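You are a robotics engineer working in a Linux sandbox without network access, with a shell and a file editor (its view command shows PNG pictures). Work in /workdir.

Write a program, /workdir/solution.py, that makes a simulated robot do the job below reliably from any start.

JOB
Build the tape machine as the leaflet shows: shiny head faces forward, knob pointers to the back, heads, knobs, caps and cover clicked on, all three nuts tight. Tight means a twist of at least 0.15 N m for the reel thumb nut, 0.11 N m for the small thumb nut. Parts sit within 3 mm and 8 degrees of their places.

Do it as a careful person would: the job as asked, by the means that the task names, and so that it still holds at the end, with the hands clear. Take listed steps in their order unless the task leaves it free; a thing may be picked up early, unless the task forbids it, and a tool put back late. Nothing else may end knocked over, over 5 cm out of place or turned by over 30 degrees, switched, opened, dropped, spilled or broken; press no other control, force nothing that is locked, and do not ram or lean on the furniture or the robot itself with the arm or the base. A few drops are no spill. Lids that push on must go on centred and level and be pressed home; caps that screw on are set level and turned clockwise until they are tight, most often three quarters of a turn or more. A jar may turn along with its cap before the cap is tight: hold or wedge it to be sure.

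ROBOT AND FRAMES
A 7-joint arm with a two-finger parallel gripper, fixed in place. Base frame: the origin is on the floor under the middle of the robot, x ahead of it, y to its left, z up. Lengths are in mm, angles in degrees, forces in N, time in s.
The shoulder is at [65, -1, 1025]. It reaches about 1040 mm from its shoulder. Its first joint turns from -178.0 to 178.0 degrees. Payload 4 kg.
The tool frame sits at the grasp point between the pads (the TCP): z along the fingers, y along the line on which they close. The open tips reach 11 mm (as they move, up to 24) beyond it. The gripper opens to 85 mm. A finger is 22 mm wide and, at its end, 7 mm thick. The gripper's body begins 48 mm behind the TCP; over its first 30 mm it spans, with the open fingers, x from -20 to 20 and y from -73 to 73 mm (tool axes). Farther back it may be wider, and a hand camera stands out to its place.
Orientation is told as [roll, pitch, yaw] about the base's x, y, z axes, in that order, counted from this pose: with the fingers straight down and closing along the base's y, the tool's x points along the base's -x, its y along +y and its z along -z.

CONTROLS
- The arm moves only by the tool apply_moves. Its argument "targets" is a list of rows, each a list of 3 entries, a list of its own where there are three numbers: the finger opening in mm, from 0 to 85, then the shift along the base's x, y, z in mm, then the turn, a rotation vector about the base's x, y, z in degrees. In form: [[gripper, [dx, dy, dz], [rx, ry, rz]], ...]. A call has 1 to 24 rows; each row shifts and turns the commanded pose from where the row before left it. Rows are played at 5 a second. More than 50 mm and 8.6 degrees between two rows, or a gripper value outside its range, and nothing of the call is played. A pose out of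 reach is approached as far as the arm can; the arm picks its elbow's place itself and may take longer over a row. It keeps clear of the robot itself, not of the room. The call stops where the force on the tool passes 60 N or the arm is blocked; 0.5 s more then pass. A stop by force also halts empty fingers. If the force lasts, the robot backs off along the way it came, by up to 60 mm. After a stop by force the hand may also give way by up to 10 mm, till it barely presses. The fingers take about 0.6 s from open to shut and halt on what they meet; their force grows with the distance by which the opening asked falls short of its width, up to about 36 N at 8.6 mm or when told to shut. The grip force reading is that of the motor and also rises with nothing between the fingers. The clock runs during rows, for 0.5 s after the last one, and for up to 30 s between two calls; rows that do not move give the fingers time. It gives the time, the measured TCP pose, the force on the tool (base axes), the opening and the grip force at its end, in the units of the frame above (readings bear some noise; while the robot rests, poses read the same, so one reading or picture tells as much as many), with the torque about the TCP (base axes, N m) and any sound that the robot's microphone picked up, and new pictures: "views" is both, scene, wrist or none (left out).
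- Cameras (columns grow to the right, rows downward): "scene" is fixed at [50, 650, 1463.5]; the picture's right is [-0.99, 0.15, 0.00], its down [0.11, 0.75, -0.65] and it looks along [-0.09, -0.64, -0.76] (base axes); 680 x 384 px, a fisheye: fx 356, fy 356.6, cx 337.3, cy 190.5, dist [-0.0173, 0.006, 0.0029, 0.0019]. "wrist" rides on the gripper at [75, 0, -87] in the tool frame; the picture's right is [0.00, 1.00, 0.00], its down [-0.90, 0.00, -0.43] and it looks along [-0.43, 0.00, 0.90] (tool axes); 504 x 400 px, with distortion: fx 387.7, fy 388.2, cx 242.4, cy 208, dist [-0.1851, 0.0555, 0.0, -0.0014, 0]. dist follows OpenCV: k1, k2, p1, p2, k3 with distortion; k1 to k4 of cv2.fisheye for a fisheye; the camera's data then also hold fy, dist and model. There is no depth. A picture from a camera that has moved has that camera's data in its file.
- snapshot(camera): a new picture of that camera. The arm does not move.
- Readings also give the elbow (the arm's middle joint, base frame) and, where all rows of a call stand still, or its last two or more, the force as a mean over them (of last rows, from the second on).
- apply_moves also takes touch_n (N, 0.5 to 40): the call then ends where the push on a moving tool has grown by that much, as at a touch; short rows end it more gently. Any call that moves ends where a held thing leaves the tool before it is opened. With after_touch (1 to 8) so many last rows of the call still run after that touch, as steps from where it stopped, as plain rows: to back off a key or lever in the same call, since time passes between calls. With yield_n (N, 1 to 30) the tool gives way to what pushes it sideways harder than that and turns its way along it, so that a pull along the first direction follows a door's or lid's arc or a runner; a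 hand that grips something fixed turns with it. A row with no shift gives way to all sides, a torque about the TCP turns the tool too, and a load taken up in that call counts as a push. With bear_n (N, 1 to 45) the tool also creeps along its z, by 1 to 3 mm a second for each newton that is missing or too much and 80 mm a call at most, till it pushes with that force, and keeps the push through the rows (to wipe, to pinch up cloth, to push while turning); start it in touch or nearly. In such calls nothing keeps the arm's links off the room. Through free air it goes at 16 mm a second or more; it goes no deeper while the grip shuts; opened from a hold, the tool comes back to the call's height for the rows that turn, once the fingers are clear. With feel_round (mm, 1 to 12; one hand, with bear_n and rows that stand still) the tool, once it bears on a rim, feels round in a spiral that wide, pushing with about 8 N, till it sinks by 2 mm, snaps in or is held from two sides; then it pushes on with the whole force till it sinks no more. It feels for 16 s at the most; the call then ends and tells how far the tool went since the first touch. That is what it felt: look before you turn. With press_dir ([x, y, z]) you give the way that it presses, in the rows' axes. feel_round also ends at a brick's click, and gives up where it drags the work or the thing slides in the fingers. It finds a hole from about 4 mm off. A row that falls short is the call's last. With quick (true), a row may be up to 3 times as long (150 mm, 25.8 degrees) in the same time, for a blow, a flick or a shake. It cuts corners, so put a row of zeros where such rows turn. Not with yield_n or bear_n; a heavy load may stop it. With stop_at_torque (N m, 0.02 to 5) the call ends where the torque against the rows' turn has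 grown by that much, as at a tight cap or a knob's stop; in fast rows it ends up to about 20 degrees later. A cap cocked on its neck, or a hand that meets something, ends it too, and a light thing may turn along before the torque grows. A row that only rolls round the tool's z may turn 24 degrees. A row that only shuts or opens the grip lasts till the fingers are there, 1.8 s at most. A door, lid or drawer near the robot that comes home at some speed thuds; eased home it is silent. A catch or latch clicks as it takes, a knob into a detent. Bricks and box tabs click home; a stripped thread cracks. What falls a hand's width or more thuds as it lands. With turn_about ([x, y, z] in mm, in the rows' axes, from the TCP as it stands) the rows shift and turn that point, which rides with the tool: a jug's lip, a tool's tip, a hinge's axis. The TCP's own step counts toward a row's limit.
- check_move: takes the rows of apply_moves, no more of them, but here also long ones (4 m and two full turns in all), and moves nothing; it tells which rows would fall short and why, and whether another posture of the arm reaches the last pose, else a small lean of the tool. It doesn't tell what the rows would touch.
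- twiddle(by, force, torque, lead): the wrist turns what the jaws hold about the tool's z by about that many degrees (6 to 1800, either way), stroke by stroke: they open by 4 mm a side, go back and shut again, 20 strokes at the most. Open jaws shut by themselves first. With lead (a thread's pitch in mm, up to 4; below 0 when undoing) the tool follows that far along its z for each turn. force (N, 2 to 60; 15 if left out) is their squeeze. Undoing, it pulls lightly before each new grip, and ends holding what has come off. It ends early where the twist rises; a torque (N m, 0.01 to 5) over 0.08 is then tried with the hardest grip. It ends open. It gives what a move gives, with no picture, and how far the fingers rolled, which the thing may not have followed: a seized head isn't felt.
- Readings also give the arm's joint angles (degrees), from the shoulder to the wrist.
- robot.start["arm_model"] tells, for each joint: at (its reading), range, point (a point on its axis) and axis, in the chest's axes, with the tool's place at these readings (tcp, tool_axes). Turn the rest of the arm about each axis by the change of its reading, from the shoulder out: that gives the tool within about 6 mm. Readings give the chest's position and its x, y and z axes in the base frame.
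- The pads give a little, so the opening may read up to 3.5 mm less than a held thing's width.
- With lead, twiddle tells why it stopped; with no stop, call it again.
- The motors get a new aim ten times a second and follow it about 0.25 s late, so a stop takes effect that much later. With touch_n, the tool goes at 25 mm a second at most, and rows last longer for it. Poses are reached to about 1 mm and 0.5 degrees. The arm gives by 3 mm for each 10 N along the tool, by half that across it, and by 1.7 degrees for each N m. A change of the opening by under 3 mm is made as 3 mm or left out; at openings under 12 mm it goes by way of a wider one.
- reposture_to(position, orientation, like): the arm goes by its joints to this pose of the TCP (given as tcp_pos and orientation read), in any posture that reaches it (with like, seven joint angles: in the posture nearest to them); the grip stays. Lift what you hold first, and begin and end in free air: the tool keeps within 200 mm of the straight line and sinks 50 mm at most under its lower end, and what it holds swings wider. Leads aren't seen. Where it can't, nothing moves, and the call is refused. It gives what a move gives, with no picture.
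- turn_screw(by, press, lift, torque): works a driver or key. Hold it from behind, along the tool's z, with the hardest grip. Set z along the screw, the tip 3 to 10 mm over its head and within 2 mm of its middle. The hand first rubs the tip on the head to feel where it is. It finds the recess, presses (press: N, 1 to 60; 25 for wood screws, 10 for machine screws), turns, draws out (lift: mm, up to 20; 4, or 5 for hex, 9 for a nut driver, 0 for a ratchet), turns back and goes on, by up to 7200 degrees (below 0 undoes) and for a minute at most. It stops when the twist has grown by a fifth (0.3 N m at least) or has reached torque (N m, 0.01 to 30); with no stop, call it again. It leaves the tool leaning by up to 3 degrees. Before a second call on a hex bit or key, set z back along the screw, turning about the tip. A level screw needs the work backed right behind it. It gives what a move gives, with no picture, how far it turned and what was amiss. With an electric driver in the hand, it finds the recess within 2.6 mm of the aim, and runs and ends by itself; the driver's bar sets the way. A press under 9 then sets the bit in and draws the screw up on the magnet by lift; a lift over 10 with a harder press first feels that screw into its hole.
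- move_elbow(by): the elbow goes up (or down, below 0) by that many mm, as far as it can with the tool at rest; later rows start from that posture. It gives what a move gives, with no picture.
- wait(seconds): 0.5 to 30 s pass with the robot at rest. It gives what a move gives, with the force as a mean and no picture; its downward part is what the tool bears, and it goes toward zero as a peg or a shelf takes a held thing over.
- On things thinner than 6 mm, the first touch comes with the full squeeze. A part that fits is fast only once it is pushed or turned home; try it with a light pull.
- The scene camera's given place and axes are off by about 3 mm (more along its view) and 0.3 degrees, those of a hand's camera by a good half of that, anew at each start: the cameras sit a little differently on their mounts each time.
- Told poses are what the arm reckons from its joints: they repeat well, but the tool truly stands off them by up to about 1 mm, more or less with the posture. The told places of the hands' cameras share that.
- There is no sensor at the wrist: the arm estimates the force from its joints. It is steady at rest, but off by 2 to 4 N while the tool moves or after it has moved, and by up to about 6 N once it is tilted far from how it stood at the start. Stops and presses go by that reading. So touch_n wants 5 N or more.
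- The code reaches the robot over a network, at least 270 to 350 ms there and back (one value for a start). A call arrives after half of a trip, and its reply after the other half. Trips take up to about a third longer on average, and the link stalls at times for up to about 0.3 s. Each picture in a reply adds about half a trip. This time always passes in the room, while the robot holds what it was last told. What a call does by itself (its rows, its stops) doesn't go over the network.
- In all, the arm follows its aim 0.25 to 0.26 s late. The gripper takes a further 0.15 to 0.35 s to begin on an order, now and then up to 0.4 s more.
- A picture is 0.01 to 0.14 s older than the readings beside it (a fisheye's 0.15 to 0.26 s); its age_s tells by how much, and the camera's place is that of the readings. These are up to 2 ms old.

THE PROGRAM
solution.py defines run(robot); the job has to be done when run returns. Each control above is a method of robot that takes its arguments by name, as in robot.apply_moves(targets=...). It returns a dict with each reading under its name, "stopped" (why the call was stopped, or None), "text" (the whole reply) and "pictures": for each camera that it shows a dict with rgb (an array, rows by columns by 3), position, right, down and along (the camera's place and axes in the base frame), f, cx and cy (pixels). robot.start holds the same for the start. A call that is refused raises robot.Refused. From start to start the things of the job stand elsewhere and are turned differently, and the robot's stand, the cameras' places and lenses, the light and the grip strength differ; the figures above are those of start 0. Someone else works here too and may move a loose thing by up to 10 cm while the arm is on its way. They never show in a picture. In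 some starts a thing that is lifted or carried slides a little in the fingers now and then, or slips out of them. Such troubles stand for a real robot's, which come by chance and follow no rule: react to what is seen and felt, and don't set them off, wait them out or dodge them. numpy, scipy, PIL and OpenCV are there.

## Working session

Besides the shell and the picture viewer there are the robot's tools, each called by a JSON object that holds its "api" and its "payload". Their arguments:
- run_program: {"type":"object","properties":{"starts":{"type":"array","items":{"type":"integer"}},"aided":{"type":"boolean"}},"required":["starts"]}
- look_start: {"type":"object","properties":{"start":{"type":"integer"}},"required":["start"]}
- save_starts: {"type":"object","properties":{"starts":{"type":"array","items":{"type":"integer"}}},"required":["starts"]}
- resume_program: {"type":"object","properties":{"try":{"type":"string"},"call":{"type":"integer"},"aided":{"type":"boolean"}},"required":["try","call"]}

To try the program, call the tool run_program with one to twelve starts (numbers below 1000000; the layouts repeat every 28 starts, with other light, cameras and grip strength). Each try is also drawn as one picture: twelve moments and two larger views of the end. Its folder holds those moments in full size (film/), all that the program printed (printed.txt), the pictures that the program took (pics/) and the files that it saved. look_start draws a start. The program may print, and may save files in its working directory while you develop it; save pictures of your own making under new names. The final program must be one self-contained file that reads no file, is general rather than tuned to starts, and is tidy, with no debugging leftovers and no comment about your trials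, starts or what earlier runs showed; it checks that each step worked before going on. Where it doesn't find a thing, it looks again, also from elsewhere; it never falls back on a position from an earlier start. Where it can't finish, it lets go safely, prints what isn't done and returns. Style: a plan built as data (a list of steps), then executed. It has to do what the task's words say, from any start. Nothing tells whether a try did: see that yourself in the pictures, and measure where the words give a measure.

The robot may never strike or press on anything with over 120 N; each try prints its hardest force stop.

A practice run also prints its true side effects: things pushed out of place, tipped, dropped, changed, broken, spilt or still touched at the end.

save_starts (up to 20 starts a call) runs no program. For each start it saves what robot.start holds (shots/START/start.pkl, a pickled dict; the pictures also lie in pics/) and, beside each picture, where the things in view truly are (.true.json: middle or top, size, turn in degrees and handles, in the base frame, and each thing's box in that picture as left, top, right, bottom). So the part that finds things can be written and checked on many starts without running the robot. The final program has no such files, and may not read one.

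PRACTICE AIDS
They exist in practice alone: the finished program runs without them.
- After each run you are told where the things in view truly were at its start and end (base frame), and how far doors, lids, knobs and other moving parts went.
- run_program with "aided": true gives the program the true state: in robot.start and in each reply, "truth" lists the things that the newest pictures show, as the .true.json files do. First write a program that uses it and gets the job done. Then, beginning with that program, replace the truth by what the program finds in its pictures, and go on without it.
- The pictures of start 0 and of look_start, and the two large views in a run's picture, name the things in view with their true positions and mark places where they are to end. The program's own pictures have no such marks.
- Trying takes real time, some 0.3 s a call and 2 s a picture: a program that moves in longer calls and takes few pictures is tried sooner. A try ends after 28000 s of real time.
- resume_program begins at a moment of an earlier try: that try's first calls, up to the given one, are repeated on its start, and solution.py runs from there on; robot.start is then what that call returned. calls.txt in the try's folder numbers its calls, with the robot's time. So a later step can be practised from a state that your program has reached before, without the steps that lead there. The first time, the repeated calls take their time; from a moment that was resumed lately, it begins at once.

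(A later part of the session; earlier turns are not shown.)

{"api": "run_program", "payload": {"starts": [7022,7023,7024,7025,7026,7027,7028,7029,7030,7031,7032,7033], "aided": false}}

```text
start 7022: the program ran to its end; ended at 1556 s after 454 calls; force stops 0; side effects: none; picture: runs/036_start7022/film.png
truly, at the start (base frame, mm): tape machine chassis middle [397.0, 372.0, 792.0], turned -45.0 degrees; reel platter middle [562.0, 537.0, 745.0], turned 6.0 degrees; full reel middle [110.0, 706.0, 752.0], turned -180.0 degrees; guide roller middle [235.0, 328.0, 749.0], turned -61.0 degrees; reel platter middle [606.0, 145.0, 745.0], turned 57.0 degrees; empty reel middle [778.0, 141.0, 752.0], turned -52.0 degrees; guide roller middle [605.0, 20.0, 749.0], turned 159.0 degrees; rubber pinch roller middle [516.0, 192.0, 749.0], turned -35.0 degrees; reel thumb nut middle [425.0, 676.0, 747.0], turned -3.0 degrees; speed knob middle [352.0, 671.0, 749.0], turned -161.0 degrees; reel thumb nut middle [595.0, 457.0, 747.0], turned -54.0 degrees; roller cap middle [330.0, 219.0, 746.0], turned -116.0 degrees; level knob middle [651.0, 50.0, 749.0], turned -15.0 degrees; erase head middle [64.0, 590.0, 750.0], turned -106.0 degrees; record head middle [402.0, 168.0, 750.0], turned -147.0 degrees; playback head middle [469.0, 565.0, 750.0], turned 160.0 degrees
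truly, at the end (base frame, mm): tape machine chassis middle [397.0, 372.0, 792.0], turned -45.0 degrees; reel platter middle [482.0, 351.0, 805.0], turned -32.0 degrees; full reel middle [376.0, 457.0, 822.0], turned 148.0 degrees; guide roller middle [456.0, 264.0, 809.0], turned 74.0 degrees; empty reel middle [481.0, 351.0, 822.0], turned -66.0 degrees; guide roller middle [289.0, 430.0, 809.0], turned -127.0 degrees; rubber pinch roller middle [406.0, 249.0, 809.0], turned 40.0 degrees; reel thumb nut middle [482.0, 351.0, 841.0], turned -74.0 degrees; roller cap middle [289.0, 431.0, 825.0], turned 152.0 degrees; speed knob middle [251.0, 393.0, 809.0], turned -45.0 degrees; reel thumb nut middle [376.0, 457.0, 841.0], turned -55.0 degrees; roller cap middle [456.0, 264.0, 825.0], turned -160.0 degrees; level knob middle [285.0, 359.0, 809.0], turned -46.0 degrees; erase head middle [335.0, 358.0, 808.0], turned -46.0 degrees; record head middle [359.0, 334.0, 808.0], turned -44.0 degrees; playback head middle [383.0, 310.0, 809.0], turned -45.0 degrees
The tape machine is built.

start 7023: the program ran to its end; ended at 1410 s after 403 calls; force stops 0; side effects: none; picture: runs/036_start7023/film.png
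truly, at the start (base frame, mm): tape machine chassis middle [336.0, -308.0, 792.0], turned -135.0 degrees; reel platter middle [454.0, -427.0, 745.0], turned 163.0 degrees; full reel middle [671.0, -167.0, 752.0], turned 14.0 degrees; guide roller middle [563.0, -339.0, 749.0], turned 89.0 degrees; reel platter middle [235.0, -509.0, 745.0], turned -119.0 degrees; empty reel middle [63.0, -588.0, 752.0], turned -136.0 degrees; guide roller middle [-30.0, -446.0, 749.0], turned 133.0 degrees; rubber pinch roller middle [283.0, -563.0, 749.0], turned -155.0 degrees; reel thumb nut middle [495.0, -31.0, 747.0], turned -18.0 degrees; roller cap middle [363.0, -55.0, 746.0], turned -93.0 degrees; speed knob middle [430.0, -79.0, 749.0], turned -54.0 degrees; reel thumb nut middle [248.0, -603.0, 747.0], turned 127.0 degrees; roller cap middle [304.0, -138.0, 746.0], turned -74.0 degrees; level knob middle [166.0, -463.0, 749.0], turned 158.0 degrees; erase head middle [524.0, -80.0, 750.0], turned -116.0 degrees; record head middle [367.0, -527.0, 750.0], turned 60.0 degrees
truly, at the end (base frame, mm): tape machine chassis middle [336.0, -307.0, 792.0], turned -135.0 degrees; reel platter middle [314.0, -393.0, 805.0], turned 109.0 degrees; full reel middle [421.0, -286.0, 822.0], turned -60.0 degrees; guide roller middle [395.0, -200.0, 809.0], turned 134.0 degrees; empty reel middle [314.0, -392.0, 822.0], turned -151.0 degrees; guide roller middle [227.0, -366.0, 809.0], turned 57.0 degrees; rubber pinch roller middle [212.0, -317.0, 809.0], turned -80.0 degrees; reel thumb nut middle [421.0, -286.0, 841.0], turned -78.0 degrees; roller cap middle [228.0, -366.0, 825.0], turned -147.0 degrees; speed knob middle [357.0, -162.0, 809.0], turned -134.0 degrees; reel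 thumb nut middle [315.0, -392.0, 841.0], turned 43.0 degrees; roller cap middle [395.0, -199.0, 825.0], turned -119.0 degrees; level knob middle [323.0, -196.0, 809.0], turned -135.0 degrees; record head middle [298.0, -270.0, 808.0], turned -135.0 degrees; playback head middle [274.0, -294.0, 808.0], turned -135.0 degrees; small thumb nut middle [212.0, -317.0, 825.0], turned 89.0 degrees
The tape machine is built.

start 7024: the program ran to its end; ended at 1540 s after 437 calls; force stops 0; side effects: none; picture: runs/036_start7024/film.png
truly, at the start (base frame, mm): tape machine chassis middle [385.0, 462.0, 792.0], turned -40.0 degrees; reel platter middle [399.0, 711.0, 745.0], turned -33.0 degrees; full reel middle [49.0, 773.0, 752.0], turned -63.0 degrees; guide roller middle [378.0, 784.0, 749.0], turned 132.0 degrees; reel platter middle [611.0, 110.0, 745.0], turned 129.0 degrees; empty reel middle [692.0, 273.0, 752.0], turned 37.0 degrees; guide roller middle [724.0, 379.0, 749.0], turned -179.0 degrees; rubber pinch roller middle [452.0, 234.0, 749.0], turned 138.0 degrees; reel thumb nut middle [155.0, 546.0, 747.0], turned -88.0 degrees; speed knob middle [227.0, 683.0, 749.0], turned -56.0 degrees; reel thumb nut middle [552.0, 247.0, 747.0], turned 139.0 degrees; roller cap middle [626.0, 367.0, 746.0], turned -11.0 degrees; level knob middle [687.0, 137.0, 749.0], turned -122.0 degrees; erase head middle [146.0, 621.0, 750.0], turned 153.0 degrees; record head middle [484.0, 189.0, 750.0], turned -175.0 degrees; playback head middle [257.0, 651.0, 750.0], turned -14.0 degrees
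truly, at the end (base frame, mm): tape machine chassis middle [385.0, 462.0, 792.0], turned -40.0 degrees; reel platter middle [472.0, 448.0, 805.0], turned -56.0 degrees; full reel middle [356.0, 545.0, 822.0], turned -135.0 degrees; guide roller middle [453.0, 358.0, 809.0], turned 39.0 degrees; empty reel middle [471.0, 448.0, 822.0], turned 27.0 degrees; guide roller middle [272.0, 511.0, 809.0], turned -98.0 degrees; rubber pinch roller middle [404.0, 339.0, 809.0], turned 128.0 degrees; reel thumb nut middle [357.0, 544.0, 841.0], turned -147.0 degrees; roller cap middle [452.0, 359.0, 825.0], turned -137.0 degrees; speed knob middle [238.0, 470.0, 809.0], turned -42.0 degrees; reel thumb nut middle [471.0, 448.0, 841.0], turned 80.0 degrees; roller cap middle [272.0, 511.0, 825.0], turned 47.0 degrees; level knob middle [275.0, 439.0, 809.0], turned -40.0 degrees; erase head middle [324.0, 443.0, 808.0], turned -40.0 degrees; playback head middle [376.0, 399.0, 808.0], turned -40.0 degrees; small thumb nut middle [404.0, 339.0, 825.0], turned -116.0 degrees
The tape machine is built.

start 7025: the program ran to its end; ended at 1451 s after 404 calls; force stops 0; side effects: none; picture: runs/036_start7025/film.png
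truly, at the start (base frame, mm): tape machine chassis middle [378.0, 336.0, 792.0], turned -45.0 degrees; reel platter middle [244.0, 521.0, 745.0], turned 26.0 degrees; full reel middle [234.0, 675.0, 752.0], turned 116.0 degrees; guide roller middle [53.0, 590.0, 749.0], turned 20.0 degrees; reel platter middle [589.0, -45.0, 745.0], turned -19.0 degrees; empty reel middle [755.0, 191.0, 752.0], turned -102.0 degrees; guide roller middle [663.0, 91.0, 749.0], turned -177.0 degrees; rubber pinch roller middle [454.0, 72.0, 749.0], turned -147.0 degrees; reel thumb nut middle [107.0, 501.0, 747.0], turned 173.0 degrees; speed knob middle [150.0, 407.0, 749.0], turned -135.0 degrees; reel thumb nut middle [617.0, 141.0, 747.0], turned -138.0 degrees; roller cap middle [502.0, 168.0, 746.0], turned -111.0 degrees; level knob middle [331.0, 140.0, 749.0], turned 149.0 degrees; erase head middle [159.0, 540.0, 750.0], turned 25.0 degrees; record head middle [607.0, 355.0, 750.0], turned -175.0 degrees; playback head middle [518.0, 520.0, 750.0], turned 177.0 degrees
truly, at the end (base frame, mm): tape machine chassis middle [378.0, 336.0, 792.0], turned -45.0 degrees; reel platter middle [463.0, 314.0, 805.0], turned -18.0 degrees; full reel middle [357.0, 421.0, 822.0], turned 62.0 degrees; guide roller middle [270.0, 394.0, 809.0], turned 59.0 degrees; empty reel middle [463.0, 314.0, 822.0], turned -140.0 degrees; guide roller middle [437.0, 227.0, 809.0], turned 99.0 degrees; rubber pinch roller middle [387.0, 212.0, 809.0], turned -82.0 degrees; reel thumb nut middle [463.0, 315.0, 841.0], turned 112.0 degrees; roller cap middle [270.0, 395.0, 825.0], turned 81.0 degrees; speed knob middle [233.0, 357.0, 809.0], turned -46.0 degrees; reel thumb nut middle [357.0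, 421.0, 841.0], turned -163.0 degrees; roller cap middle [437.0, 228.0, 825.0], turned -97.0 degrees; level knob middle [267.0, 323.0, 809.0], turned -46.0 degrees; erase head middle [316.0, 322.0, 808.0], turned -45.0 degrees; playback head middle [365.0, 274.0, 808.0], turned -44.0 degrees; small thumb nut middle [388.0, 212.0, 825.0], turned 163.0 degrees
The tape machine is built.

start 7026: the program ran to its end; ended at 1622 s after 464 calls; force stops 0; side effects: none; picture: runs/036_start7026/film.png
truly, at the start (base frame, mm): tape machine chassis middle [394.0, 382.0, 792.0], turned -43.0 degrees; reel platter middle [285.0, 616.0, 745.0], turned -164.0 degrees; full reel middle [200.0, 786.0, 752.0], turned -99.0 degrees; guide roller middle [442.0, 629.0, 749.0], turned -45.0 degrees; reel platter middle [579.0, 162.0, 745.0], turned 115.0 degrees; empty reel middle [807.0, 234.0, 752.0], turned -120.0 degrees; guide roller middle [379.0, 158.0, 749.0], turned 17.0 degrees; rubber pinch roller middle [491.0, 66.0, 749.0], turned 65.0 degrees; reel thumb nut middle [519.0, 500.0, 747.0], turned -136.0 degrees; roller cap middle [116.0, 453.0, 746.0], turned 115.0 degrees; speed knob middle [85.0, 520.0, 749.0], turned -155.0 degrees; reel thumb nut middle [650.0, 22.0, 747.0], turned 47.0 degrees; roller cap middle [677.0, 64.0, 746.0], turned 105.0 degrees; level knob middle [466.0, 128.0, 749.0], turned 151.0 degrees; erase head middle [272.0, 288.0, 750.0], turned -71.0 degrees; record head middle [663.0, 379.0, 750.0], turned -160.0 degrees
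truly, at the end (base frame, mm): tape machine chassis middle [394.0, 382.0, 792.0], turned -43.0 degrees; full reel middle [370.0, 466.0, 822.0], turned -156.0 degrees; guide roller middle [284.0, 436.0, 809.0], turned -39.0 degrees; reel platter middle [480.0, 364.0, 805.0], turned 72.0 degrees; empty reel middle [481.0, 364.0, 822.0], turned -133.0 degrees; guide roller middle [458.0, 276.0, 809.0], turned -38.0 degrees; rubber pinch roller middle [409.0, 258.0, 809.0], turned 112.0 degrees; reel thumb nut middle [480.0, 364.0, 841.0], turned 167.0 degrees; roller cap middle [457.0, 276.0, 825.0], turned 71.0 degrees; speed knob middle [248.0, 397.0, 809.0], turned -43.0 degrees; reel thumb nut middle [370.0, 466.0, 841.0], turned 43.0 degrees; roller cap middle [284.0, 436.0, 825.0], turned 103.0 degrees; level knob middle [283.0, 365.0, 809.0], turned -43.0 degrees; erase head middle [333.0, 366.0, 809.0], turned -43.0 degrees; playback head middle [383.0, 320.0, 808.0], turned -43.0 degrees; small thumb nut middle [408.0, 259.0, 825.0], turned 63.0 degrees
The tape machine is built.

start 7027: the program ran to its end; ended at 1961 s after 577 calls; force stops 0; side effects: none; picture: runs/036_start7027/film.png
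truly, at the start (base frame, mm): tape machine chassis middle [326.0, 437.0, 792.0], turned -44.0 degrees; reel platter middle [304.0, 728.0, 745.0], turned 108.0 degrees; full reel middle [191.0, 796.0, 752.0], turned -13.0 degrees; guide roller middle [34.0, 544.0, 749.0], turned 95.0 degrees; reel platter middle [459.0, 597.0, 745.0], turned 73.0 degrees; empty reel middle [699.0, 263.0, 752.0], turned 116.0 degrees; guide roller middle [495.0, 103.0, 749.0], turned 137.0 degrees; rubber pinch roller middle [294.0, 252.0, 749.0], turned -85.0 degrees; reel thumb nut middle [128.0, 597.0, 747.0], turned 89.0 degrees; roller cap middle [90.0, 492.0, 746.0], turned -135.0 degrees; speed knob middle [95.0, 550.0, 749.0], turned -72.0 degrees; reel thumb nut middle [509.0, 207.0, 747.0], turned -115.0 degrees; level knob middle [540.0, 255.0, 749.0], turned -85.0 degrees; erase head middle [175.0, 648.0, 750.0], turned -115.0 degrees; record head middle [454.0, 238.0, 750.0], turned -35.0 degrees; playback head middle [374.0, 665.0, 750.0], turned 10.0 degrees
truly, at the end (base frame, mm): tape machine chassis middle [326.0, 437.0, 792.0], turned -44.0 degrees; full reel middle [303.0, 522.0, 822.0], turned -58.0 degrees; guide roller middle [217.0, 495.0, 809.0], turned -180.0 degrees; reel platter middle [410.0, 418.0, 805.0], turned 61.0 degrees; empty reel middle [411.0, 417.0, 822.0], turned 114.0 degrees; guide roller middle [386.0, 330.0, 809.0], turned 74.0 degrees; rubber pinch roller middle [336.0, 314.0, 809.0], turned -79.0 degrees; reel thumb nut middle [303.0, 522.0, 841.0], turned 53.0 degrees; roller cap middle [217.0, 495.0, 825.0], turned 179.0 degrees; speed knob middle [180.0, 457.0, 809.0], turned -45.0 degrees; reel thumb nut middle [411.0,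 417.0, 841.0], turned 174.0 degrees; roller cap middle [386.0, 330.0, 825.0], turned 66.0 degrees; level knob middle [214.0, 423.0, 809.0], turned -44.0 degrees; erase head middle [264.0, 423.0, 808.0], turned -44.0 degrees; record head middle [288.0, 399.0, 809.0], turned -44.0 degrees; small thumb nut middle [337.0, 314.0, 825.0], turned -54.0 degrees
The tape machine is built.

start 7028: the program ran to its end; ended at 1428 s after 402 calls; force stops 0; side effects: none; picture: runs/036_start7028/film.png
truly, at the start (base frame, mm): tape machine chassis middle [340.0, 369.0, 792.0], turned -45.0 degrees; reel platter middle [224.0, 622.0, 745.0], turned 84.0 degrees; full reel middle [319.0, 698.0, 752.0], turned -142.0 degrees; guide roller middle [137.0, 693.0, 749.0], turned 154.0 degrees; reel platter middle [595.0, 411.0, 745.0], turned 101.0 degrees; empty reel middle [612.0, 45.0, 752.0], turned -83.0 degrees; guide roller middle [530.0, 228.0, 749.0], turned -142.0 degrees; rubber pinch roller middle [422.0, 143.0, 749.0], turned -58.0 degrees; reel thumb nut middle [104.0, 393.0, 747.0], turned -75.0 degrees; speed knob middle [110.0, 583.0, 749.0], turned 155.0 degrees; reel thumb nut middle [451.0, 68.0, 747.0], turned -17.0 degrees; roller cap middle [303.0, 199.0, 746.0], turned -80.0 degrees; level knob middle [578.0, 210.0, 749.0], turned 152.0 degrees; erase head middle [431.0, 595.0, 750.0], turned -83.0 degrees; record head middle [497.0, 138.0, 750.0], turned 23.0 degrees; playback head middle [38.0, 526.0, 750.0], turned 90.0 degrees
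truly, at the end (base frame, mm): tape machine chassis middle [340.0, 369.0, 792.0], turned -45.0 degrees; full reel middle [318.0, 453.0, 822.0], turned -165.0 degrees; guide roller middle [231.0, 427.0, 809.0], turned -130.0 degrees; reel platter middle [425.0, 348.0, 805.0], turned 91.0 degrees; empty reel middle [424.0, 348.0, 822.0], turned -123.0 degrees; guide roller middle [399.0, 261.0, 809.0], turned 114.0 degrees; rubber pinch roller middle [350.0, 245.0, 809.0], turned 18.0 degrees; reel thumb nut middle [425.0, 348.0, 841.0], turned -149.0 degrees; roller cap middle [232.0, 427.0, 825.0], turned -124.0 degrees; speed knob middle [194.0, 390.0, 809.0], turned -46.0 degrees; reel thumb nut middle [318.0, 453.0, 841.0], turned -27.0 degrees; roller cap middle [399.0, 261.0, 826.0], turned -124.0 degrees; level knob middle [228.0, 356.0, 809.0], turned -48.0 degrees; erase head middle [278.0, 355.0, 808.0], turned -45.0 degrees; record head middle [302.0, 331.0, 808.0], turned -45.0 degrees; playback head middle [326.0, 307.0, 808.0], turned -45.0 degrees
The tape machine is built.

start 7029: the program ran to its end; ended at 1506 s after 445 calls; force stops 0; side effects: none; picture: runs/036_start7029/film.png
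truly, at the start (base frame, mm): tape machine chassis middle [461.0, 440.0, 792.0], turned 134.0 degrees; reel platter middle [466.0, 670.0, 745.0], turned -129.0 degrees; full reel middle [297.0, 625.0, 752.0], turned -49.0 degrees; guide roller middle [236.0, 533.0, 749.0], turned -90.0 degrees; reel platter middle [586.0, 114.0, 745.0], turned -69.0 degrees; empty reel middle [779.0, 151.0, 752.0], turned -60.0 degrees; guide roller middle [800.0, 267.0, 749.0], turned 175.0 degrees; rubber pinch roller middle [655.0, 305.0, 749.0], turned -170.0 degrees; reel thumb nut middle [156.0, 491.0, 747.0], turned 156.0 degrees; roller cap middle [353.0, 700.0, 746.0], turned -96.0 degrees; speed knob middle [451.0, 227.0, 749.0], turned -33.0 degrees; reel thumb nut middle [515.0, 154.0, 747.0], turned 147.0 degrees; roller cap middle [391.0, 298.0, 746.0], turned 157.0 degrees; level knob middle [681.0, 359.0, 749.0], turned -51.0 degrees; erase head middle [107.0, 589.0, 750.0], turned -165.0 degrees; record head middle [667.0, 33.0, 750.0], turned -35.0 degrees
truly, at the end (base frame, mm): tape machine chassis middle [461.0, 440.0, 792.0], turned 134.0 degrees; reel platter middle [377.0, 463.0, 805.0], turned -146.0 degrees; full reel middle [480.0, 355.0, 822.0], turned -106.0 degrees; guide roller middle [568.0, 380.0, 809.0], turned -125.0 degrees; empty reel middle [376.0, 462.0, 822.0], turned -30.0 degrees; guide roller middle [405.0, 550.0, 809.0], turned 168.0 degrees; rubber pinch roller middle [454.0, 564.0, 809.0], turned -116.0 degrees; reel thumb nut middle [376.0, 463.0, 841.0], turned 125.0 degrees; roller cap middle [568.0, 379.0, 825.0], turned -170.0 degrees; speed knob middle [606.0, 416.0, 809.0], turned 134.0 degrees; reel thumb nut middle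 [480.0, 355.0, 841.0], turned 105.0 degrees; roller cap middle [404.0, 549.0, 825.0], turned 142.0 degrees; level knob middle [573.0, 451.0, 809.0], turned 134.0 degrees; small thumb nut middle [454.0, 564.0, 825.0], turned -53.0 degrees; head cover middle [498.0, 476.0, 828.0], turned 134.0 degrees; tape machine leaflet middle [738.0, 643.0, 873.0], turned -38.0 degrees
The tape machine is built.

start 7030: the program ran to its end; ended at 1527 s after 453 calls; force stops 0; side effects: none; picture: runs/036_start7030/film.png
truly, at the start (base frame, mm): tape machine chassis middle [305.0, 470.0, 792.0], turned -45.0 degrees; reel platter middle [382.0, 695.0, 745.0], turned -163.0 degrees; full reel middle [-10.0, 748.0, 752.0], turned -102.0 degrees; guide roller middle [149.0, 680.0, 749.0], turned -130.0 degrees; reel platter middle [543.0, 506.0, 745.0], turned -174.0 degrees; empty reel middle [600.0, 339.0, 752.0], turned -55.0 degrees; guide roller middle [348.0, 218.0, 749.0], turned -21.0 degrees; rubber pinch roller middle [409.0, 196.0, 749.0], turned 87.0 degrees; reel thumb nut middle [132.0, 434.0, 747.0], turned -79.0 degrees; roller cap middle [322.0, 778.0, 746.0], turned 35.0 degrees; speed knob middle [81.0, 679.0, 749.0], turned 124.0 degrees; reel thumb nut middle [412.0, 618.0, 747.0], turned -146.0 degrees; roller cap middle [558.0, 426.0, 746.0], turned -38.0 degrees; level knob middle [173.0, 380.0, 749.0], turned 38.0 degrees; erase head middle [-105.0, 622.0, 750.0], turned 52.0 degrees; record head middle [221.0, 324.0, 750.0], turned 86.0 degrees
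truly, at the end (base frame, mm): tape machine chassis middle [305.0, 470.0, 792.0], turned -45.0 degrees; reel platter middle [389.0, 448.0, 805.0], turned 155.0 degrees; full reel middle [284.0, 554.0, 822.0], turned -148.0 degrees; guide roller middle [197.0, 530.0, 809.0], turned -26.0 degrees; empty reel middle [390.0, 448.0, 822.0], turned -79.0 degrees; guide roller middle [363.0, 361.0, 809.0], turned -117.0 degrees; rubber pinch roller middle [313.0, 346.0, 809.0], turned 141.0 degrees; reel thumb nut middle [284.0, 555.0, 841.0], turned 55.0 degrees; roller cap middle [363.0, 361.0, 825.0], turned -12.0 degrees; speed knob middle [159.0, 492.0, 809.0], turned -43.0 degrees; reel thumb nut middle [390.0, 448.0, 841.0], turned 160.0 degrees; roller cap middle [197.0, 529.0, 825.0], turned -23.0 degrees; level knob middle [193.0, 458.0, 809.0], turned -45.0 degrees; record head middle [267.0, 432.0, 808.0], turned -45.0 degrees; playback head middle [291.0, 408.0, 808.0], turned -46.0 degrees; small thumb nut middle [313.0, 346.0, 825.0], turned 84.0 degrees
The tape machine is built.

start 7031: the program ran to its end; ended at 1717 s after 505 calls; force stops 0; side effects: none; picture: runs/036_start7031/film.png
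truly, at the start (base frame, mm): tape machine chassis middle [341.0, 458.0, 792.0], turned -46.0 degrees; reel platter middle [478.0, 557.0, 745.0], turned -28.0 degrees; full reel middle [134.0, 723.0, 752.0], turned -45.0 degrees; guide roller middle [392.0, 737.0, 749.0], turned 99.0 degrees; reel platter middle [677.0, 385.0, 745.0], turned 79.0 degrees; empty reel middle [814.0, 338.0, 752.0], turned -166.0 degrees; guide roller middle [463.0, 245.0, 749.0], turned 13.0 degrees; rubber pinch roller middle [676.0, 166.0, 749.0], turned -42.0 degrees; reel thumb nut middle [425.0, 610.0, 747.0], turned -9.0 degrees; roller cap middle [173.0, 603.0, 746.0], turned 176.0 degrees; speed knob middle [61.0, 477.0, 749.0], turned -8.0 degrees; reel thumb nut middle [377.0, 201.0, 747.0], turned 47.0 degrees; roller cap middle [521.0, 266.0, 746.0], turned -14.0 degrees; level knob middle [201.0, 370.0, 749.0], turned 43.0 degrees; erase head middle [339.0, 678.0, 750.0], turned -147.0 degrees; record head middle [611.0, 272.0, 750.0], turned -29.0 degrees
truly, at the end (base frame, mm): tape machine chassis middle [341.0, 458.0, 792.0], turned -46.0 degrees; reel platter middle [426.0, 435.0, 805.0], turned -65.0 degrees; full reel middle [321.0, 543.0, 822.0], turned -39.0 degrees; guide roller middle [235.0, 519.0, 809.0], turned 151.0 degrees; empty reel middle [426.0, 435.0, 822.0], turned 174.0 degrees; guide roller middle [398.0, 348.0, 809.0], turned -82.0 degrees; rubber pinch roller middle [348.0, 334.0, 809.0], turned 11.0 degrees; reel thumb nut middle [426.0, 435.0, 841.0], turned -32.0 degrees; roller cap middle [398.0, 349.0, 825.0], turned 129.0 degrees; speed knob middle [196.0, 482.0, 809.0], turned -45.0 degrees; reel thumb nut middle [322.0, 543.0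, 841.0], turned 11.0 degrees; roller cap middle [234.0, 519.0, 825.0], turned 31.0 degrees; level knob middle [229.0, 447.0, 809.0], turned -45.0 degrees; small thumb nut middle [348.0, 334.0, 825.0], turned -8.0 degrees; head cover middle [304.0, 422.0, 828.0], turned -46.0 degrees; tape machine leaflet middle [610.0, 740.0, 873.0], turned -43.0 degrees
The tape machine is built.

start 7032: the program ran to its end; ended at 1448 s after 414 calls; force stops 0; side effects: none; picture: runs/036_start7032/film.png
truly, at the start (base frame, mm): tape machine chassis middle [466.0, 366.0, 792.0], turned 140.0 degrees; reel platter middle [457.0, 617.0, 745.0], turned 40.0 degrees; full reel middle [199.0, 640.0, 752.0], turned -89.0 degrees; guide roller middle [269.0, 488.0, 749.0], turned -78.0 degrees; reel platter middle [594.0, 106.0, 745.0], turned 123.0 degrees; empty reel middle [851.0, 148.0, 752.0], turned 36.0 degrees; guide roller middle [518.0, 17.0, 749.0], turned -124.0 degrees; rubber pinch roller middle [674.0, 200.0, 749.0], turned -40.0 degrees; reel thumb nut middle [193.0, 343.0, 747.0], turned 148.0 degrees; roller cap middle [413.0, 202.0, 746.0], turned -76.0 degrees; speed knob middle [192.0, 472.0, 749.0], turned 44.0 degrees; reel thumb nut middle [332.0, 196.0, 747.0], turned -77.0 degrees; level knob middle [733.0, 15.0, 749.0], turned 37.0 degrees; erase head middle [221.0, 406.0, 750.0], turned 162.0 degrees; record head middle [569.0, 168.0, 750.0], turned -100.0 degrees; playback head middle [283.0, 312.0, 750.0], turned 145.0 degrees
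truly, at the end (base frame, mm): tape machine chassis middle [466.0, 366.0, 792.0], turned 140.0 degrees; reel platter middle [381.0, 380.0, 805.0], turned -13.0 degrees; full reel middle [495.0, 284.0, 822.0], turned -98.0 degrees; guide roller middle [399.0, 469.0, 809.0], turned -77.0 degrees; empty reel middle [379.0, 380.0, 822.0], turned 28.0 degrees; guide roller middle [579.0, 317.0, 809.0], turned 154.0 degrees; reel thumb nut middle [495.0, 283.0, 841.0], turned 124.0 degrees; speed knob middle [613.0, 358.0, 809.0], turned 140.0 degrees; reel thumb nut middle [380.0, 380.0, 841.0], turned -88.0 degrees; roller cap middle [399.0, 469.0, 825.0], turned -150.0 degrees; level knob middle [577.0, 388.0, 809.0], turned 141.0 degrees; record head middle [501.0, 407.0, 808.0], turned 140.0 degrees; playback head middle [475.0, 429.0, 808.0], turned 140.0 degrees; small thumb nut middle [447.0, 489.0, 825.0], turned -163.0 degrees; head cover middle [500.0, 406.0, 828.0], turned 140.0 degrees; tape machine leaflet middle [765.0, 508.0, 873.0], turned -49.0 degrees
The tape machine is built.

start 7033: the program ran to its end; ended at 1503 s after 423 calls; force stops 0; side effects: none; picture: runs/036_start7033/film.png
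truly, at the start (base frame, mm): tape machine chassis middle [453.0, -29.0, 792.0], turned -88.0 degrees; reel platter middle [511.0, 209.0, 745.0], turned -179.0 degrees; full reel middle [578.0, 345.0, 752.0], turned -59.0 degrees; guide roller middle [612.0, 171.0, 749.0], turned 19.0 degrees; reel platter middle [382.0, -269.0, 745.0], turned 75.0 degrees; empty reel middle [621.0, -376.0, 752.0], turned 16.0 degrees; rubber pinch roller middle [276.0, -20.0, 749.0], turned -136.0 degrees; reel thumb nut middle [433.0, 215.0, 747.0], turned 98.0 degrees; roller cap middle [340.0, 309.0, 746.0], turned 101.0 degrees; speed knob middle [408.0, 286.0, 749.0], turned 178.0 degrees; reel thumb nut middle [409.0, -380.0, 747.0], turned -69.0 degrees; roller cap middle [424.0, -498.0, 746.0], turned -24.0 degrees; level knob middle [688.0, -207.0, 749.0], turned -97.0 degrees; erase head middle [625.0, 91.0, 750.0], turned -90.0 degrees; record head middle [311.0, -246.0, 750.0], turned -71.0 degrees; playback head middle [670.0, 63.0, 750.0], turned -171.0 degrees
truly, at the end (base frame, mm): tape machine chassis middle [453.0, -29.0, 792.0], turned -88.0 degrees; reel platter middle [511.0, 209.0, 745.0], turned -179.0 degrees; full reel middle [578.0, 345.0, 752.0], turned -59.0 degrees; guide roller middle [421.0, -149.0, 809.0], turned -110.0 degrees; reel platter middle [382.0, -269.0, 745.0], turned 75.0 degrees; empty reel middle [621.0, -376.0, 752.0], turned 16.0 degrees; guide roller middle [415.0, 87.0, 809.0], turned -96.0 degrees; rubber pinch roller middle [375.0, -126.0, 809.0], turned -33.0 degrees; reel thumb nut middle [433.0, 215.0, 747.0], turned 98.0 degrees; roller cap middle [340.0, 309.0, 746.0], turned 101.0 degrees; speed knob middle [362.0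, 86.0, 809.0], turned -90.0 degrees; reel thumb nut middle [409.0, -380.0, 747.0], turned -69.0 degrees; level knob middle [363.0, 38.0, 809.0], turned -86.0 degrees; erase head middle [399.0, 3.0, 808.0], turned -89.0 degrees; record head middle [400.0, -31.0, 808.0], turned -88.0 degrees; playback head middle [401.0, -65.0, 808.0], turned -89.0 degrees
Stopped: there is no room to grip the small thumb nut.
Not done: step 5, small thumb nut; step 5, left roller cap; step 5, right roller cap; step 6, head cover; step 7, left reel platter; step 7, right reel platter; step 8, full reel; step 8, empty reel; step 9, left reel thumb nut; step 9, right reel thumb nut
```

```bash
cd /workdir && ls runs/036_start7033/ && cat runs/036_start7033/printed.txt && tail -60 runs/036_start7033/calls.txt | cut -c1-220 && cmp solution.py solution_036.py && echo same
```

```text
calls.txt
film
film.png
pics
printed.txt
solution.py
Stopped: there is no room to grip the small thumb nut.
Not done: step 5, small thumb nut; step 5, left roller cap; step 5, right roller cap; step 6, head cover; step 7, left reel platter; step 7, right reel platter; step 8, full reel; step 8, empty reel; step 9, left reel thumb nut; step 9, right reel thumb nut
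364 1197.7 s apply_moves
365 1200.1 s apply_moves
366 1202.5 s apply_moves
367 1208.2 s apply_moves
368 1211.0 s apply_moves
369 1213.8 s apply_moves
370 1216.6 s apply_moves
371 1219.5 s apply_moves
372 1232.7 s apply_moves
373 1235.8 s apply_moves
374 1240.1 s apply_moves
375 1244.5 s apply_moves
376 1248.7 s apply_moves
377 1262.0 s apply_moves
378 1263.2 s apply_moves
379 1266.9 s apply_moves
380 1273.4 s apply_moves
381 1275.8 s apply_moves
382 1280.3 s apply_moves
383 1283.2 s apply_moves
384 1290.4 s apply_moves
385 1293.8 s apply_moves
386 1297.3 s apply_moves
387 1300.7 s apply_moves
388 1310.9 s apply_moves
389 1314.7 s apply_moves
390 1318.8 s apply_moves
391 1322.6 s apply_moves
392 1334.0 s apply_moves
393 1339.3 s reposture_to
394 1343.7 s apply_moves
395 1347.5 s apply_moves
396 1351.5 s apply_moves
397 1355.4 s apply_moves
398 1368.6 s apply_moves
399 1372.5 s apply_moves
400 1376.5 s apply_moves
401 1380.3 s apply_moves
402 1395.8 s apply_moves
403 1401.5 s apply_moves
404 1403.3 s apply_moves
405 1405.9 s apply_moves
406 1408.6 s apply_moves
407 1411.2 s apply_moves
408 1416.8 s apply_moves
409 1419.6 s apply_moves
410 1422.5 s apply_moves
411 1425.3 s apply_moves
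412 1428.2 s apply_moves
413 1439.7 s apply_moves
414 1442.8 s apply_moves
415 1447.0 s apply_moves
416 1451.2 s apply_moves
417 1455.5 s apply_moves
418 1470.2 s apply_moves
419 1474.0 s apply_moves
420 1477.8 s apply_moves
421 1481.7 s apply_moves
422 1496.0 s apply_moves
423 1502.5 s apply_moves
same
```

View /workdir/runs/036_start7033/film.png

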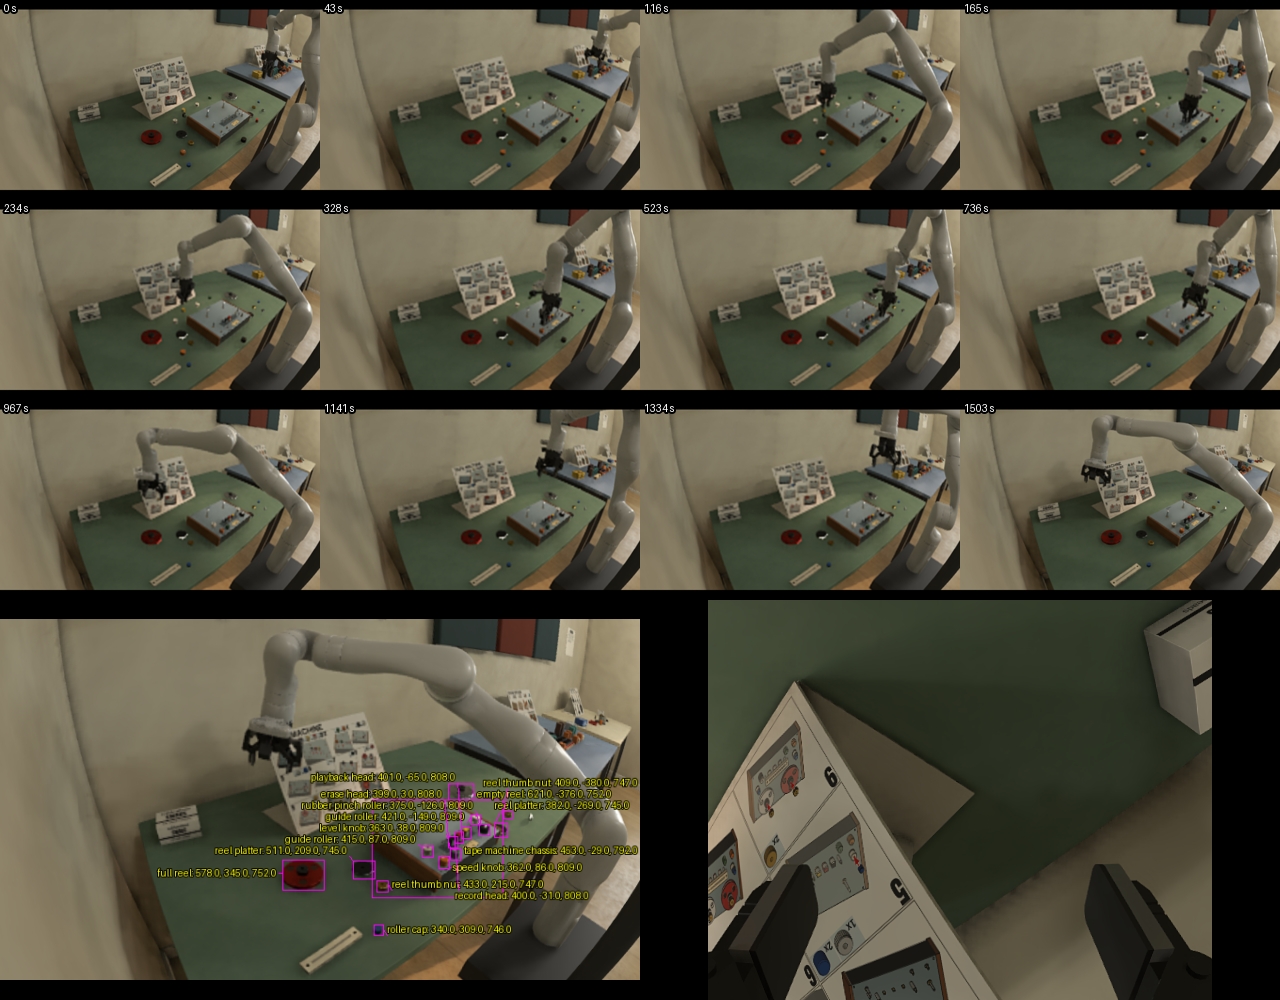

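```bash
cd /workdir && ls runs/036_start7033/pics | wc -l && ls runs/036_start7033/pics | grep png | tr '\n' ' ' && cat runs/036_start7033/calls.txt | awk '{printf "%s:%s:%s ", $1,$2,substr($4,1,5)}' | fold -w 200; ls tools; ls dev
```

```text
440
000_scene.png 000_wrist.png 004_wrist.png 006_wrist.png 007_wrist.png 009_wrist.png 010_wrist.png 011_wrist.png 013_wrist.png 014_wrist.png 016_wrist.png 017_wrist.png 019_wrist.png 021_wrist.png 022_wrist.png 024_wrist.png 025_wrist.png 030_wrist.png 031_wrist.png 033_wrist.png 037_wrist.png 040_wrist.png 042_wrist.png 049_wrist.png 053_wrist.png 054_wrist.png 056_wrist.png 074_wrist.png 075_wrist.png 079_wrist.png 084_wrist.png 086_wrist.png 103_wrist.png 104_wrist.png 108_wrist.png 109_wrist.png 111_wrist.png 128_wrist.png 131_wrist.png 134_wrist.png 135_wrist.png 137_wrist.png 144_wrist.png 158_wrist.png 160_wrist.png 163_wrist.png 165_wrist.png 167_wrist.png 173_wrist.png 186_wrist.png 187_wrist.png 190_wrist.png 191_wrist.png 194_wrist.png 201_wrist.png 202_wrist.png 206_wrist.png 208_wrist.png 210_wrist.png 219_wrist.png 220_wrist.png 223_wrist.png 224_wrist.png 228_wrist.png 233_wrist.png 236_wrist.png 238_wrist.png 240_wrist.png 253_wrist.png 254_wrist.png 257_wrist.png 258_wrist.png 263_wrist.png 264_wrist.png 266_wrist.png 267_wrist.png 268_wrist.png 269_wrist.png 270_wrist.png 271_wrist.png 276_wrist.png 277_wrist.png 279_wrist.png 286_wrist.png 287_wrist.png 289_wrist.png 290_wrist.png 291_wrist.png 292_wrist.png 293_wrist.png 294_wrist.png 295_wrist.png 297_wrist.png 298_wrist.png 299_wrist.png 300_wrist.png 301_wrist.png 302_wrist.png 303_wrist.png 305_wrist.png 306_wrist.png 307_wrist.png 308_wrist.png 309_wrist.png 311_wrist.png 312_wrist.png 313_wrist.png 316_wrist.png 317_wrist.png 318_wrist.png 320_wrist.png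 321_wrist.png 322_wrist.png 323_wrist.png 324_wrist.png 325_wrist.png 327_wrist.png 331_wrist.png 332_wrist.png 333_wrist.png 334_wrist.png 336_wrist.png 343_wrist.png 344_wrist.png 345_wrist.png 346_wrist.png 347_wrist.png 349_wrist.png 353_wrist.png 354_wrist.png 355_wrist.png 356_wrist.png 357_wrist.png 359_wrist.png 360_wrist.png 362_wrist.png 366_wrist.png 367_wrist.png 368_wrist.png 369_wrist.png 370_wrist.png 372_wrist.png 373_wrist.png 375_wrist.png 376_wrist.png 379_wrist.png 383_wrist.png 384_wrist.png 388_wrist.png 389_wrist.png 390_wrist.png 391_wrist.png 392_wrist.png 393_wrist.png 395_wrist.png 396_wrist.png 397_wrist.png 398_wrist.png 399_wrist.png 400_wrist.png 401_wrist.png 402_wrist.png 403_wrist.png 404_wrist.png 408_wrist.png 409_wrist.png 410_wrist.png 411_wrist.png 412_wrist.png 415_wrist.png 416_wrist.png 417_wrist.png 418_wrist.png 420_wrist.png 421_wrist.png 422_wrist.png 423_wrist.png 424_wrist.png 426_wrist.png 427_wrist.png 428_wrist.png 429_wrist.png 432_wrist.png 435_wrist.png 436_wrist.png 437_wrist.png 438_wrist.png 439_wrist.png 440_wrist.png 441_wrist.png 442_wrist.png 443_wrist.png 444_wrist.png 445_wrist.png 449_wrist.png 450_wrist.png 451_wrist.png 452_wrist.png 453_wrist.png 454_wrist.png 455_wrist.png 456_wrist.png 459_wrist.png 460_wrist.png 462_wrist.png 463_wrist.png 464_wrist.png 465_wrist.png 466_wrist.png 467_wrist.png 468_wrist.png 470_wrist.png 471_wrist.png 472_wrist.png 473_wrist.png 474_wrist.png 475_wrist.png 476_wrist.png 477_wrist.png 479_wrist.png 1:1.1:apply 2:8.8:repos 3:14.1:apply 4:18.3:apply 5:20.8:apply 6:23.2:apply 7:25.6:apply 8:31.3:apply 9:34.1:apply 10:37.0:apply 11:39.8:apply 12:42.7:apply 13:51.2:apply 14:54.6:apply 15:57.0:apply 1
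6:61.0:apply 17:64.6:apply 18:66.6:apply 19:71.9:repos 20:76.6:apply 21:109.6:apply 22:115.8:apply 23:118.6:apply 24:121.2:apply 25:122.6:apply 26:124.1:apply 27:125.9:apply 28:127.5:apply 29:130.4:ap
ply 30:133.0:apply 31:136.1:apply 32:137.8:apply 33:138.8:apply 34:143.3:apply 35:146.0:apply 36:148.5:apply 37:150.0:apply 38:152.0:apply 39:153.7:apply 40:156.9:apply 41:158.4:apply 42:159.8:apply 4
3:161.8:apply 44:163.4:apply 45:165.4:apply 46:167.5:apply 47:169.5:apply 48:171.3:apply 49:172.5:apply 50:174.5:apply 51:175.7:apply 52:178.2:apply 53:180.2:apply 54:181.2:apply 55:182.7:apply 56:186
.4:apply 57:188.6:apply 58:191.1:apply 59:192.5:apply 60:194.0:apply 61:195.2:apply 62:196.5:apply 63:198.3:apply 64:199.9:apply 65:202.9:apply 66:204.2:apply 67:205.7:apply 68:207.8:apply 69:209.4:ap
ply 70:211.4:apply 71:213.4:apply 72:215.4:apply 73:217.3:apply 74:218.3:apply 75:220.2:apply 76:221.4:apply 77:224.1:apply 78:226.2:apply 79:227.2:apply 80:228.7:apply 81:233.6:apply 82:236.0:apply 8
3:238.5:apply 84:239.9:apply 85:242.0:apply 86:243.6:apply 87:247.7:apply 88:249.0:apply 89:250.4:apply 90:252.1:apply 91:253.7:apply 92:255.8:apply 93:257.8:apply 94:259.8:apply 95:261.6:apply 96:262
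.7:apply 97:264.5:apply 98:265.8:apply 99:268.2:apply 100:270.3:apply 101:271.3:apply 102:272.8:apply 103:279.1:apply 104:280.6:apply 105:282.9:apply 106:285.4:apply 107:286.9:apply 108:288.9:apply 10
9:290.5:apply 110:294.8:apply 111:296.1:apply 112:297.6:apply 113:299.5:apply 114:301.2:apply 115:304.8:apply 116:305.2:snaps 117:306.7:apply 118:308.7:apply 119:310.8:apply 120:312.6:apply 121:313.6:
apply 122:315.6:apply 123:316.9:apply 124:319.6:apply 125:321.6:apply 126:323.7:apply 127:325.7:apply 128:326.8:apply 129:328.2:apply 130:333.1:apply 131:335.4:apply 132:337.9:apply 133:339.4:apply 13
4:340.8:apply 135:342.7:apply 136:344.4:apply 137:348.3:apply 138:349.6:apply 139:351.0:apply 140:352.9:apply 141:354.6:apply 142:354.9:snaps 143:356.4:apply 144:358.4:apply 145:360.5:apply 146:362.3:
apply 147:363.3:apply 148:365.2:apply 149:366.4:apply 150:368.8:apply 151:370.9:apply 152:372.9:apply 153:374.0:apply 154:375.4:apply 155:379.4:apply 156:381.4:apply 157:383.9:apply 158:385.4:apply 15
9:387.6:apply 160:389.2:apply 161:392.7:apply 162:394.0:apply 163:395.4:apply 164:399.3:apply 165:400.9:apply 166:403.0:apply 167:404.8:apply 168:406.5:apply 169:409.5:apply 170:411.4:apply 171:413.9:
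apply 172:415.3:apply 173:416.9:apply 174:418.8:apply 175:420.4:apply 176:425.9:apply 177:427.2:apply 178:428.7:apply 179:430.7:apply 180:432.3:apply 181:442.4:apply 182:444.5:apply 183:446.5:apply 18
4:448.2:apply 185:452.8:apply 186:454.7:apply 187:457.2:apply 188:458.7:apply 189:460.8:apply 190:462.3:apply 191:468.5:apply 192:470.8:apply 193:472.5:apply 194:475.6:apply 195:477.5:apply 196:478.7:
apply 197:482.2:apply 198:484.1:apply 199:486.5:apply 200:487.9:apply 201:489.4:apply 202:491.3:apply 203:492.9:apply 204:496.5:apply 205:497.8:apply 206:499.2:apply 207:501.8:apply 208:503.4:apply 20
9:512.0:apply 210:513.4:apply 211:515.0:apply 212:523.3:apply 213:525.3:apply 214:527.2:apply 215:528.8:apply 216:532.5:apply 217:534.1:apply 218:536.6:apply 219:538.1:apply 220:540.3:apply 221:541.9:
apply 222:543.9:apply 223:545.8:apply 224:547.0:apply 225:550.4:apply 226:553.8:apply 227:557.3:apply 228:560.7:apply 229:564.6:apply 230:568.8:apply 231:573.2:apply 232:577.5:apply 233:592.3:apply 23
4:593.3:apply 235:595.8:apply 236:597.2:apply 237:599.2:apply 238:600.8:apply 239:606.5:apply 240:608.5:apply 241:611.9:apply 242:613.8:apply 243:614.9:apply 244:616.7:apply 245:617.9:apply 246:621.8:
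apply 247:625.2:apply 248:628.6:apply 249:632.0:apply 250:635.3:apply 251:639.5:apply 252:644.0:apply 253:648.2:apply 254:663.5:apply 255:666.9:apply 256:670.5:apply 257:674.0:apply 258:686.0:apply 25
9:690.2:apply 260:694.5:apply 261:698.5:apply 262:712.0:apply 263:715.9:apply 264:719.7:apply 265:723.5:apply 266:736.4:apply 267:740.2:apply 268:744.1:apply 269:747.9:apply 270:763.9:apply 271:769.6:
apply 272:771.4:apply 273:773.8:apply 274:776.2:apply 275:778.7:apply 276:784.3:apply 277:787.1:apply 278:790.0:apply 279:792.8:apply 280:795.6:apply 281:808.6:apply 282:810.9:apply 283:812.9:apply 28
4:818.5:repos 285:821.3:apply 286:825.1:apply 287:829.0:apply 288:843.1:apply 289:849.6:apply 290:852.2:apply 291:864.3:apply 292:865.3:apply 293:867.9:apply 294:869.7:apply 295:871.0:apply 296:875.6:
apply 297:879.1:apply 298:882.7:apply 299:886.2:apply 300:893.3:apply 301:899.9:apply 302:902.5:apply 303:911.7:apply 304:912.8:apply 305:914.8:apply 306:918.3:apply 307:921.9:apply 308:925.4:apply 30
9:932.0:apply 310:938.6:apply 311:941.1:apply 312:948.3:apply 313:954.8:apply 314:957.4:apply 315:966.8:apply 316:967.9:apply 317:969.5:apply 318:973.4:apply 319:977.3:apply 320:980.7:apply 321:988.9:
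apply 322:995.6:apply 323:998.4:apply 324:1006.0:apply 325:1012.5:apply 326:1015.1:apply 327:1021.4:apply 328:1027.9:apply 329:1030.3:apply 330:1043.0:apply 331:1044.0:apply 332:1046.6:apply 333:1048.
0:apply 334:1050.0:apply 335:1052.2:apply 336:1054.1:apply 337:1055.3:apply 338:1060.2:apply 339:1063.7:apply 340:1067.3:apply 341:1070.7:apply 342:1075.0:apply 343:1081.6:apply 344:1085.9:apply 345:1
090.3:apply 346:1094.5:apply 347:1108.0:apply 348:1112.2:apply 349:1116.7:apply 350:1120.9:apply 351:1133.9:apply 352:1137.3:apply 353:1140.9:apply 354:1142.6:apply 355:1146.1:repos 356:1149.7:apply 3
57:1159.7:apply 358:1163.6:apply 359:1167.5:apply 360:1171.3:apply 361:1188.2:apply 362:1193.8:apply 363:1195.2:apply 364:1197.7:apply 365:1200.1:apply 366:1202.5:apply 367:1208.2:apply 368:1211.0:app
ly 369:1213.8:apply 370:1216.6:apply 371:1219.5:apply 372:1232.7:apply 373:1235.8:apply 374:1240.1:apply 375:1244.5:apply 376:1248.7:apply 377:1262.0:apply 378:1263.2:apply 379:1266.9:apply 380:1273.4
:apply 381:1275.8:apply 382:1280.3:apply 383:1283.2:apply 384:1290.4:apply 385:1293.8:apply 386:1297.3:apply 387:1300.7:apply 388:1310.9:apply 389:1314.7:apply 390:1318.8:apply 391:1322.6:apply 392:13
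34.0:apply 393:1339.3:repos 394:1343.7:apply 395:1347.5:apply 396:1351.5:apply 397:1355.4:apply 398:1368.6:apply 399:1372.5:apply 400:1376.5:apply 401:1380.3:apply 402:1395.8:apply 403:1401.5:apply 40
4:1403.3:apply 405:1405.9:apply 406:1408.6:apply 407:1411.2:apply 408:1416.8:apply 409:1419.6:apply 410:1422.5:apply 411:1425.3:apply 412:1428.2:apply 413:1439.7:apply 414:1442.8:apply 415:1447.0:appl
y 416:1451.2:apply 417:1455.5:apply 418:1470.2:apply 419:1474.0:apply 420:1477.8:apply 421:1481.7:apply 422:1496.0:apply 423:1502.5:apply bl.py
cam.py
chk.py
dat.py
dr.py
ed.py
fin.py
geo1.py
geo2.py
geo3.py
gg.py
ih.py
lay.py
ld.py
lg.py
mc.py
mc2.py
mc3.py
mon.sh
mont.py
nt.sh
o1.py
o2.py
ob.py
pk.py
prep.py
q.py
rp.py
sd.py
seg.sh
sp.py
st.py
stats.py
sv.py
t1.py
t2.py
v1.py
ve.py
base.py
cal008.pkl
cal11.pkl
e1.py
e10.py
e11.py
e12.py
e13.py
e2.py
e3.py
e4.py
e5.py
e6.py
e7.py
e8.py
e9.py
m11.npy
rec.py
state.pkl
```

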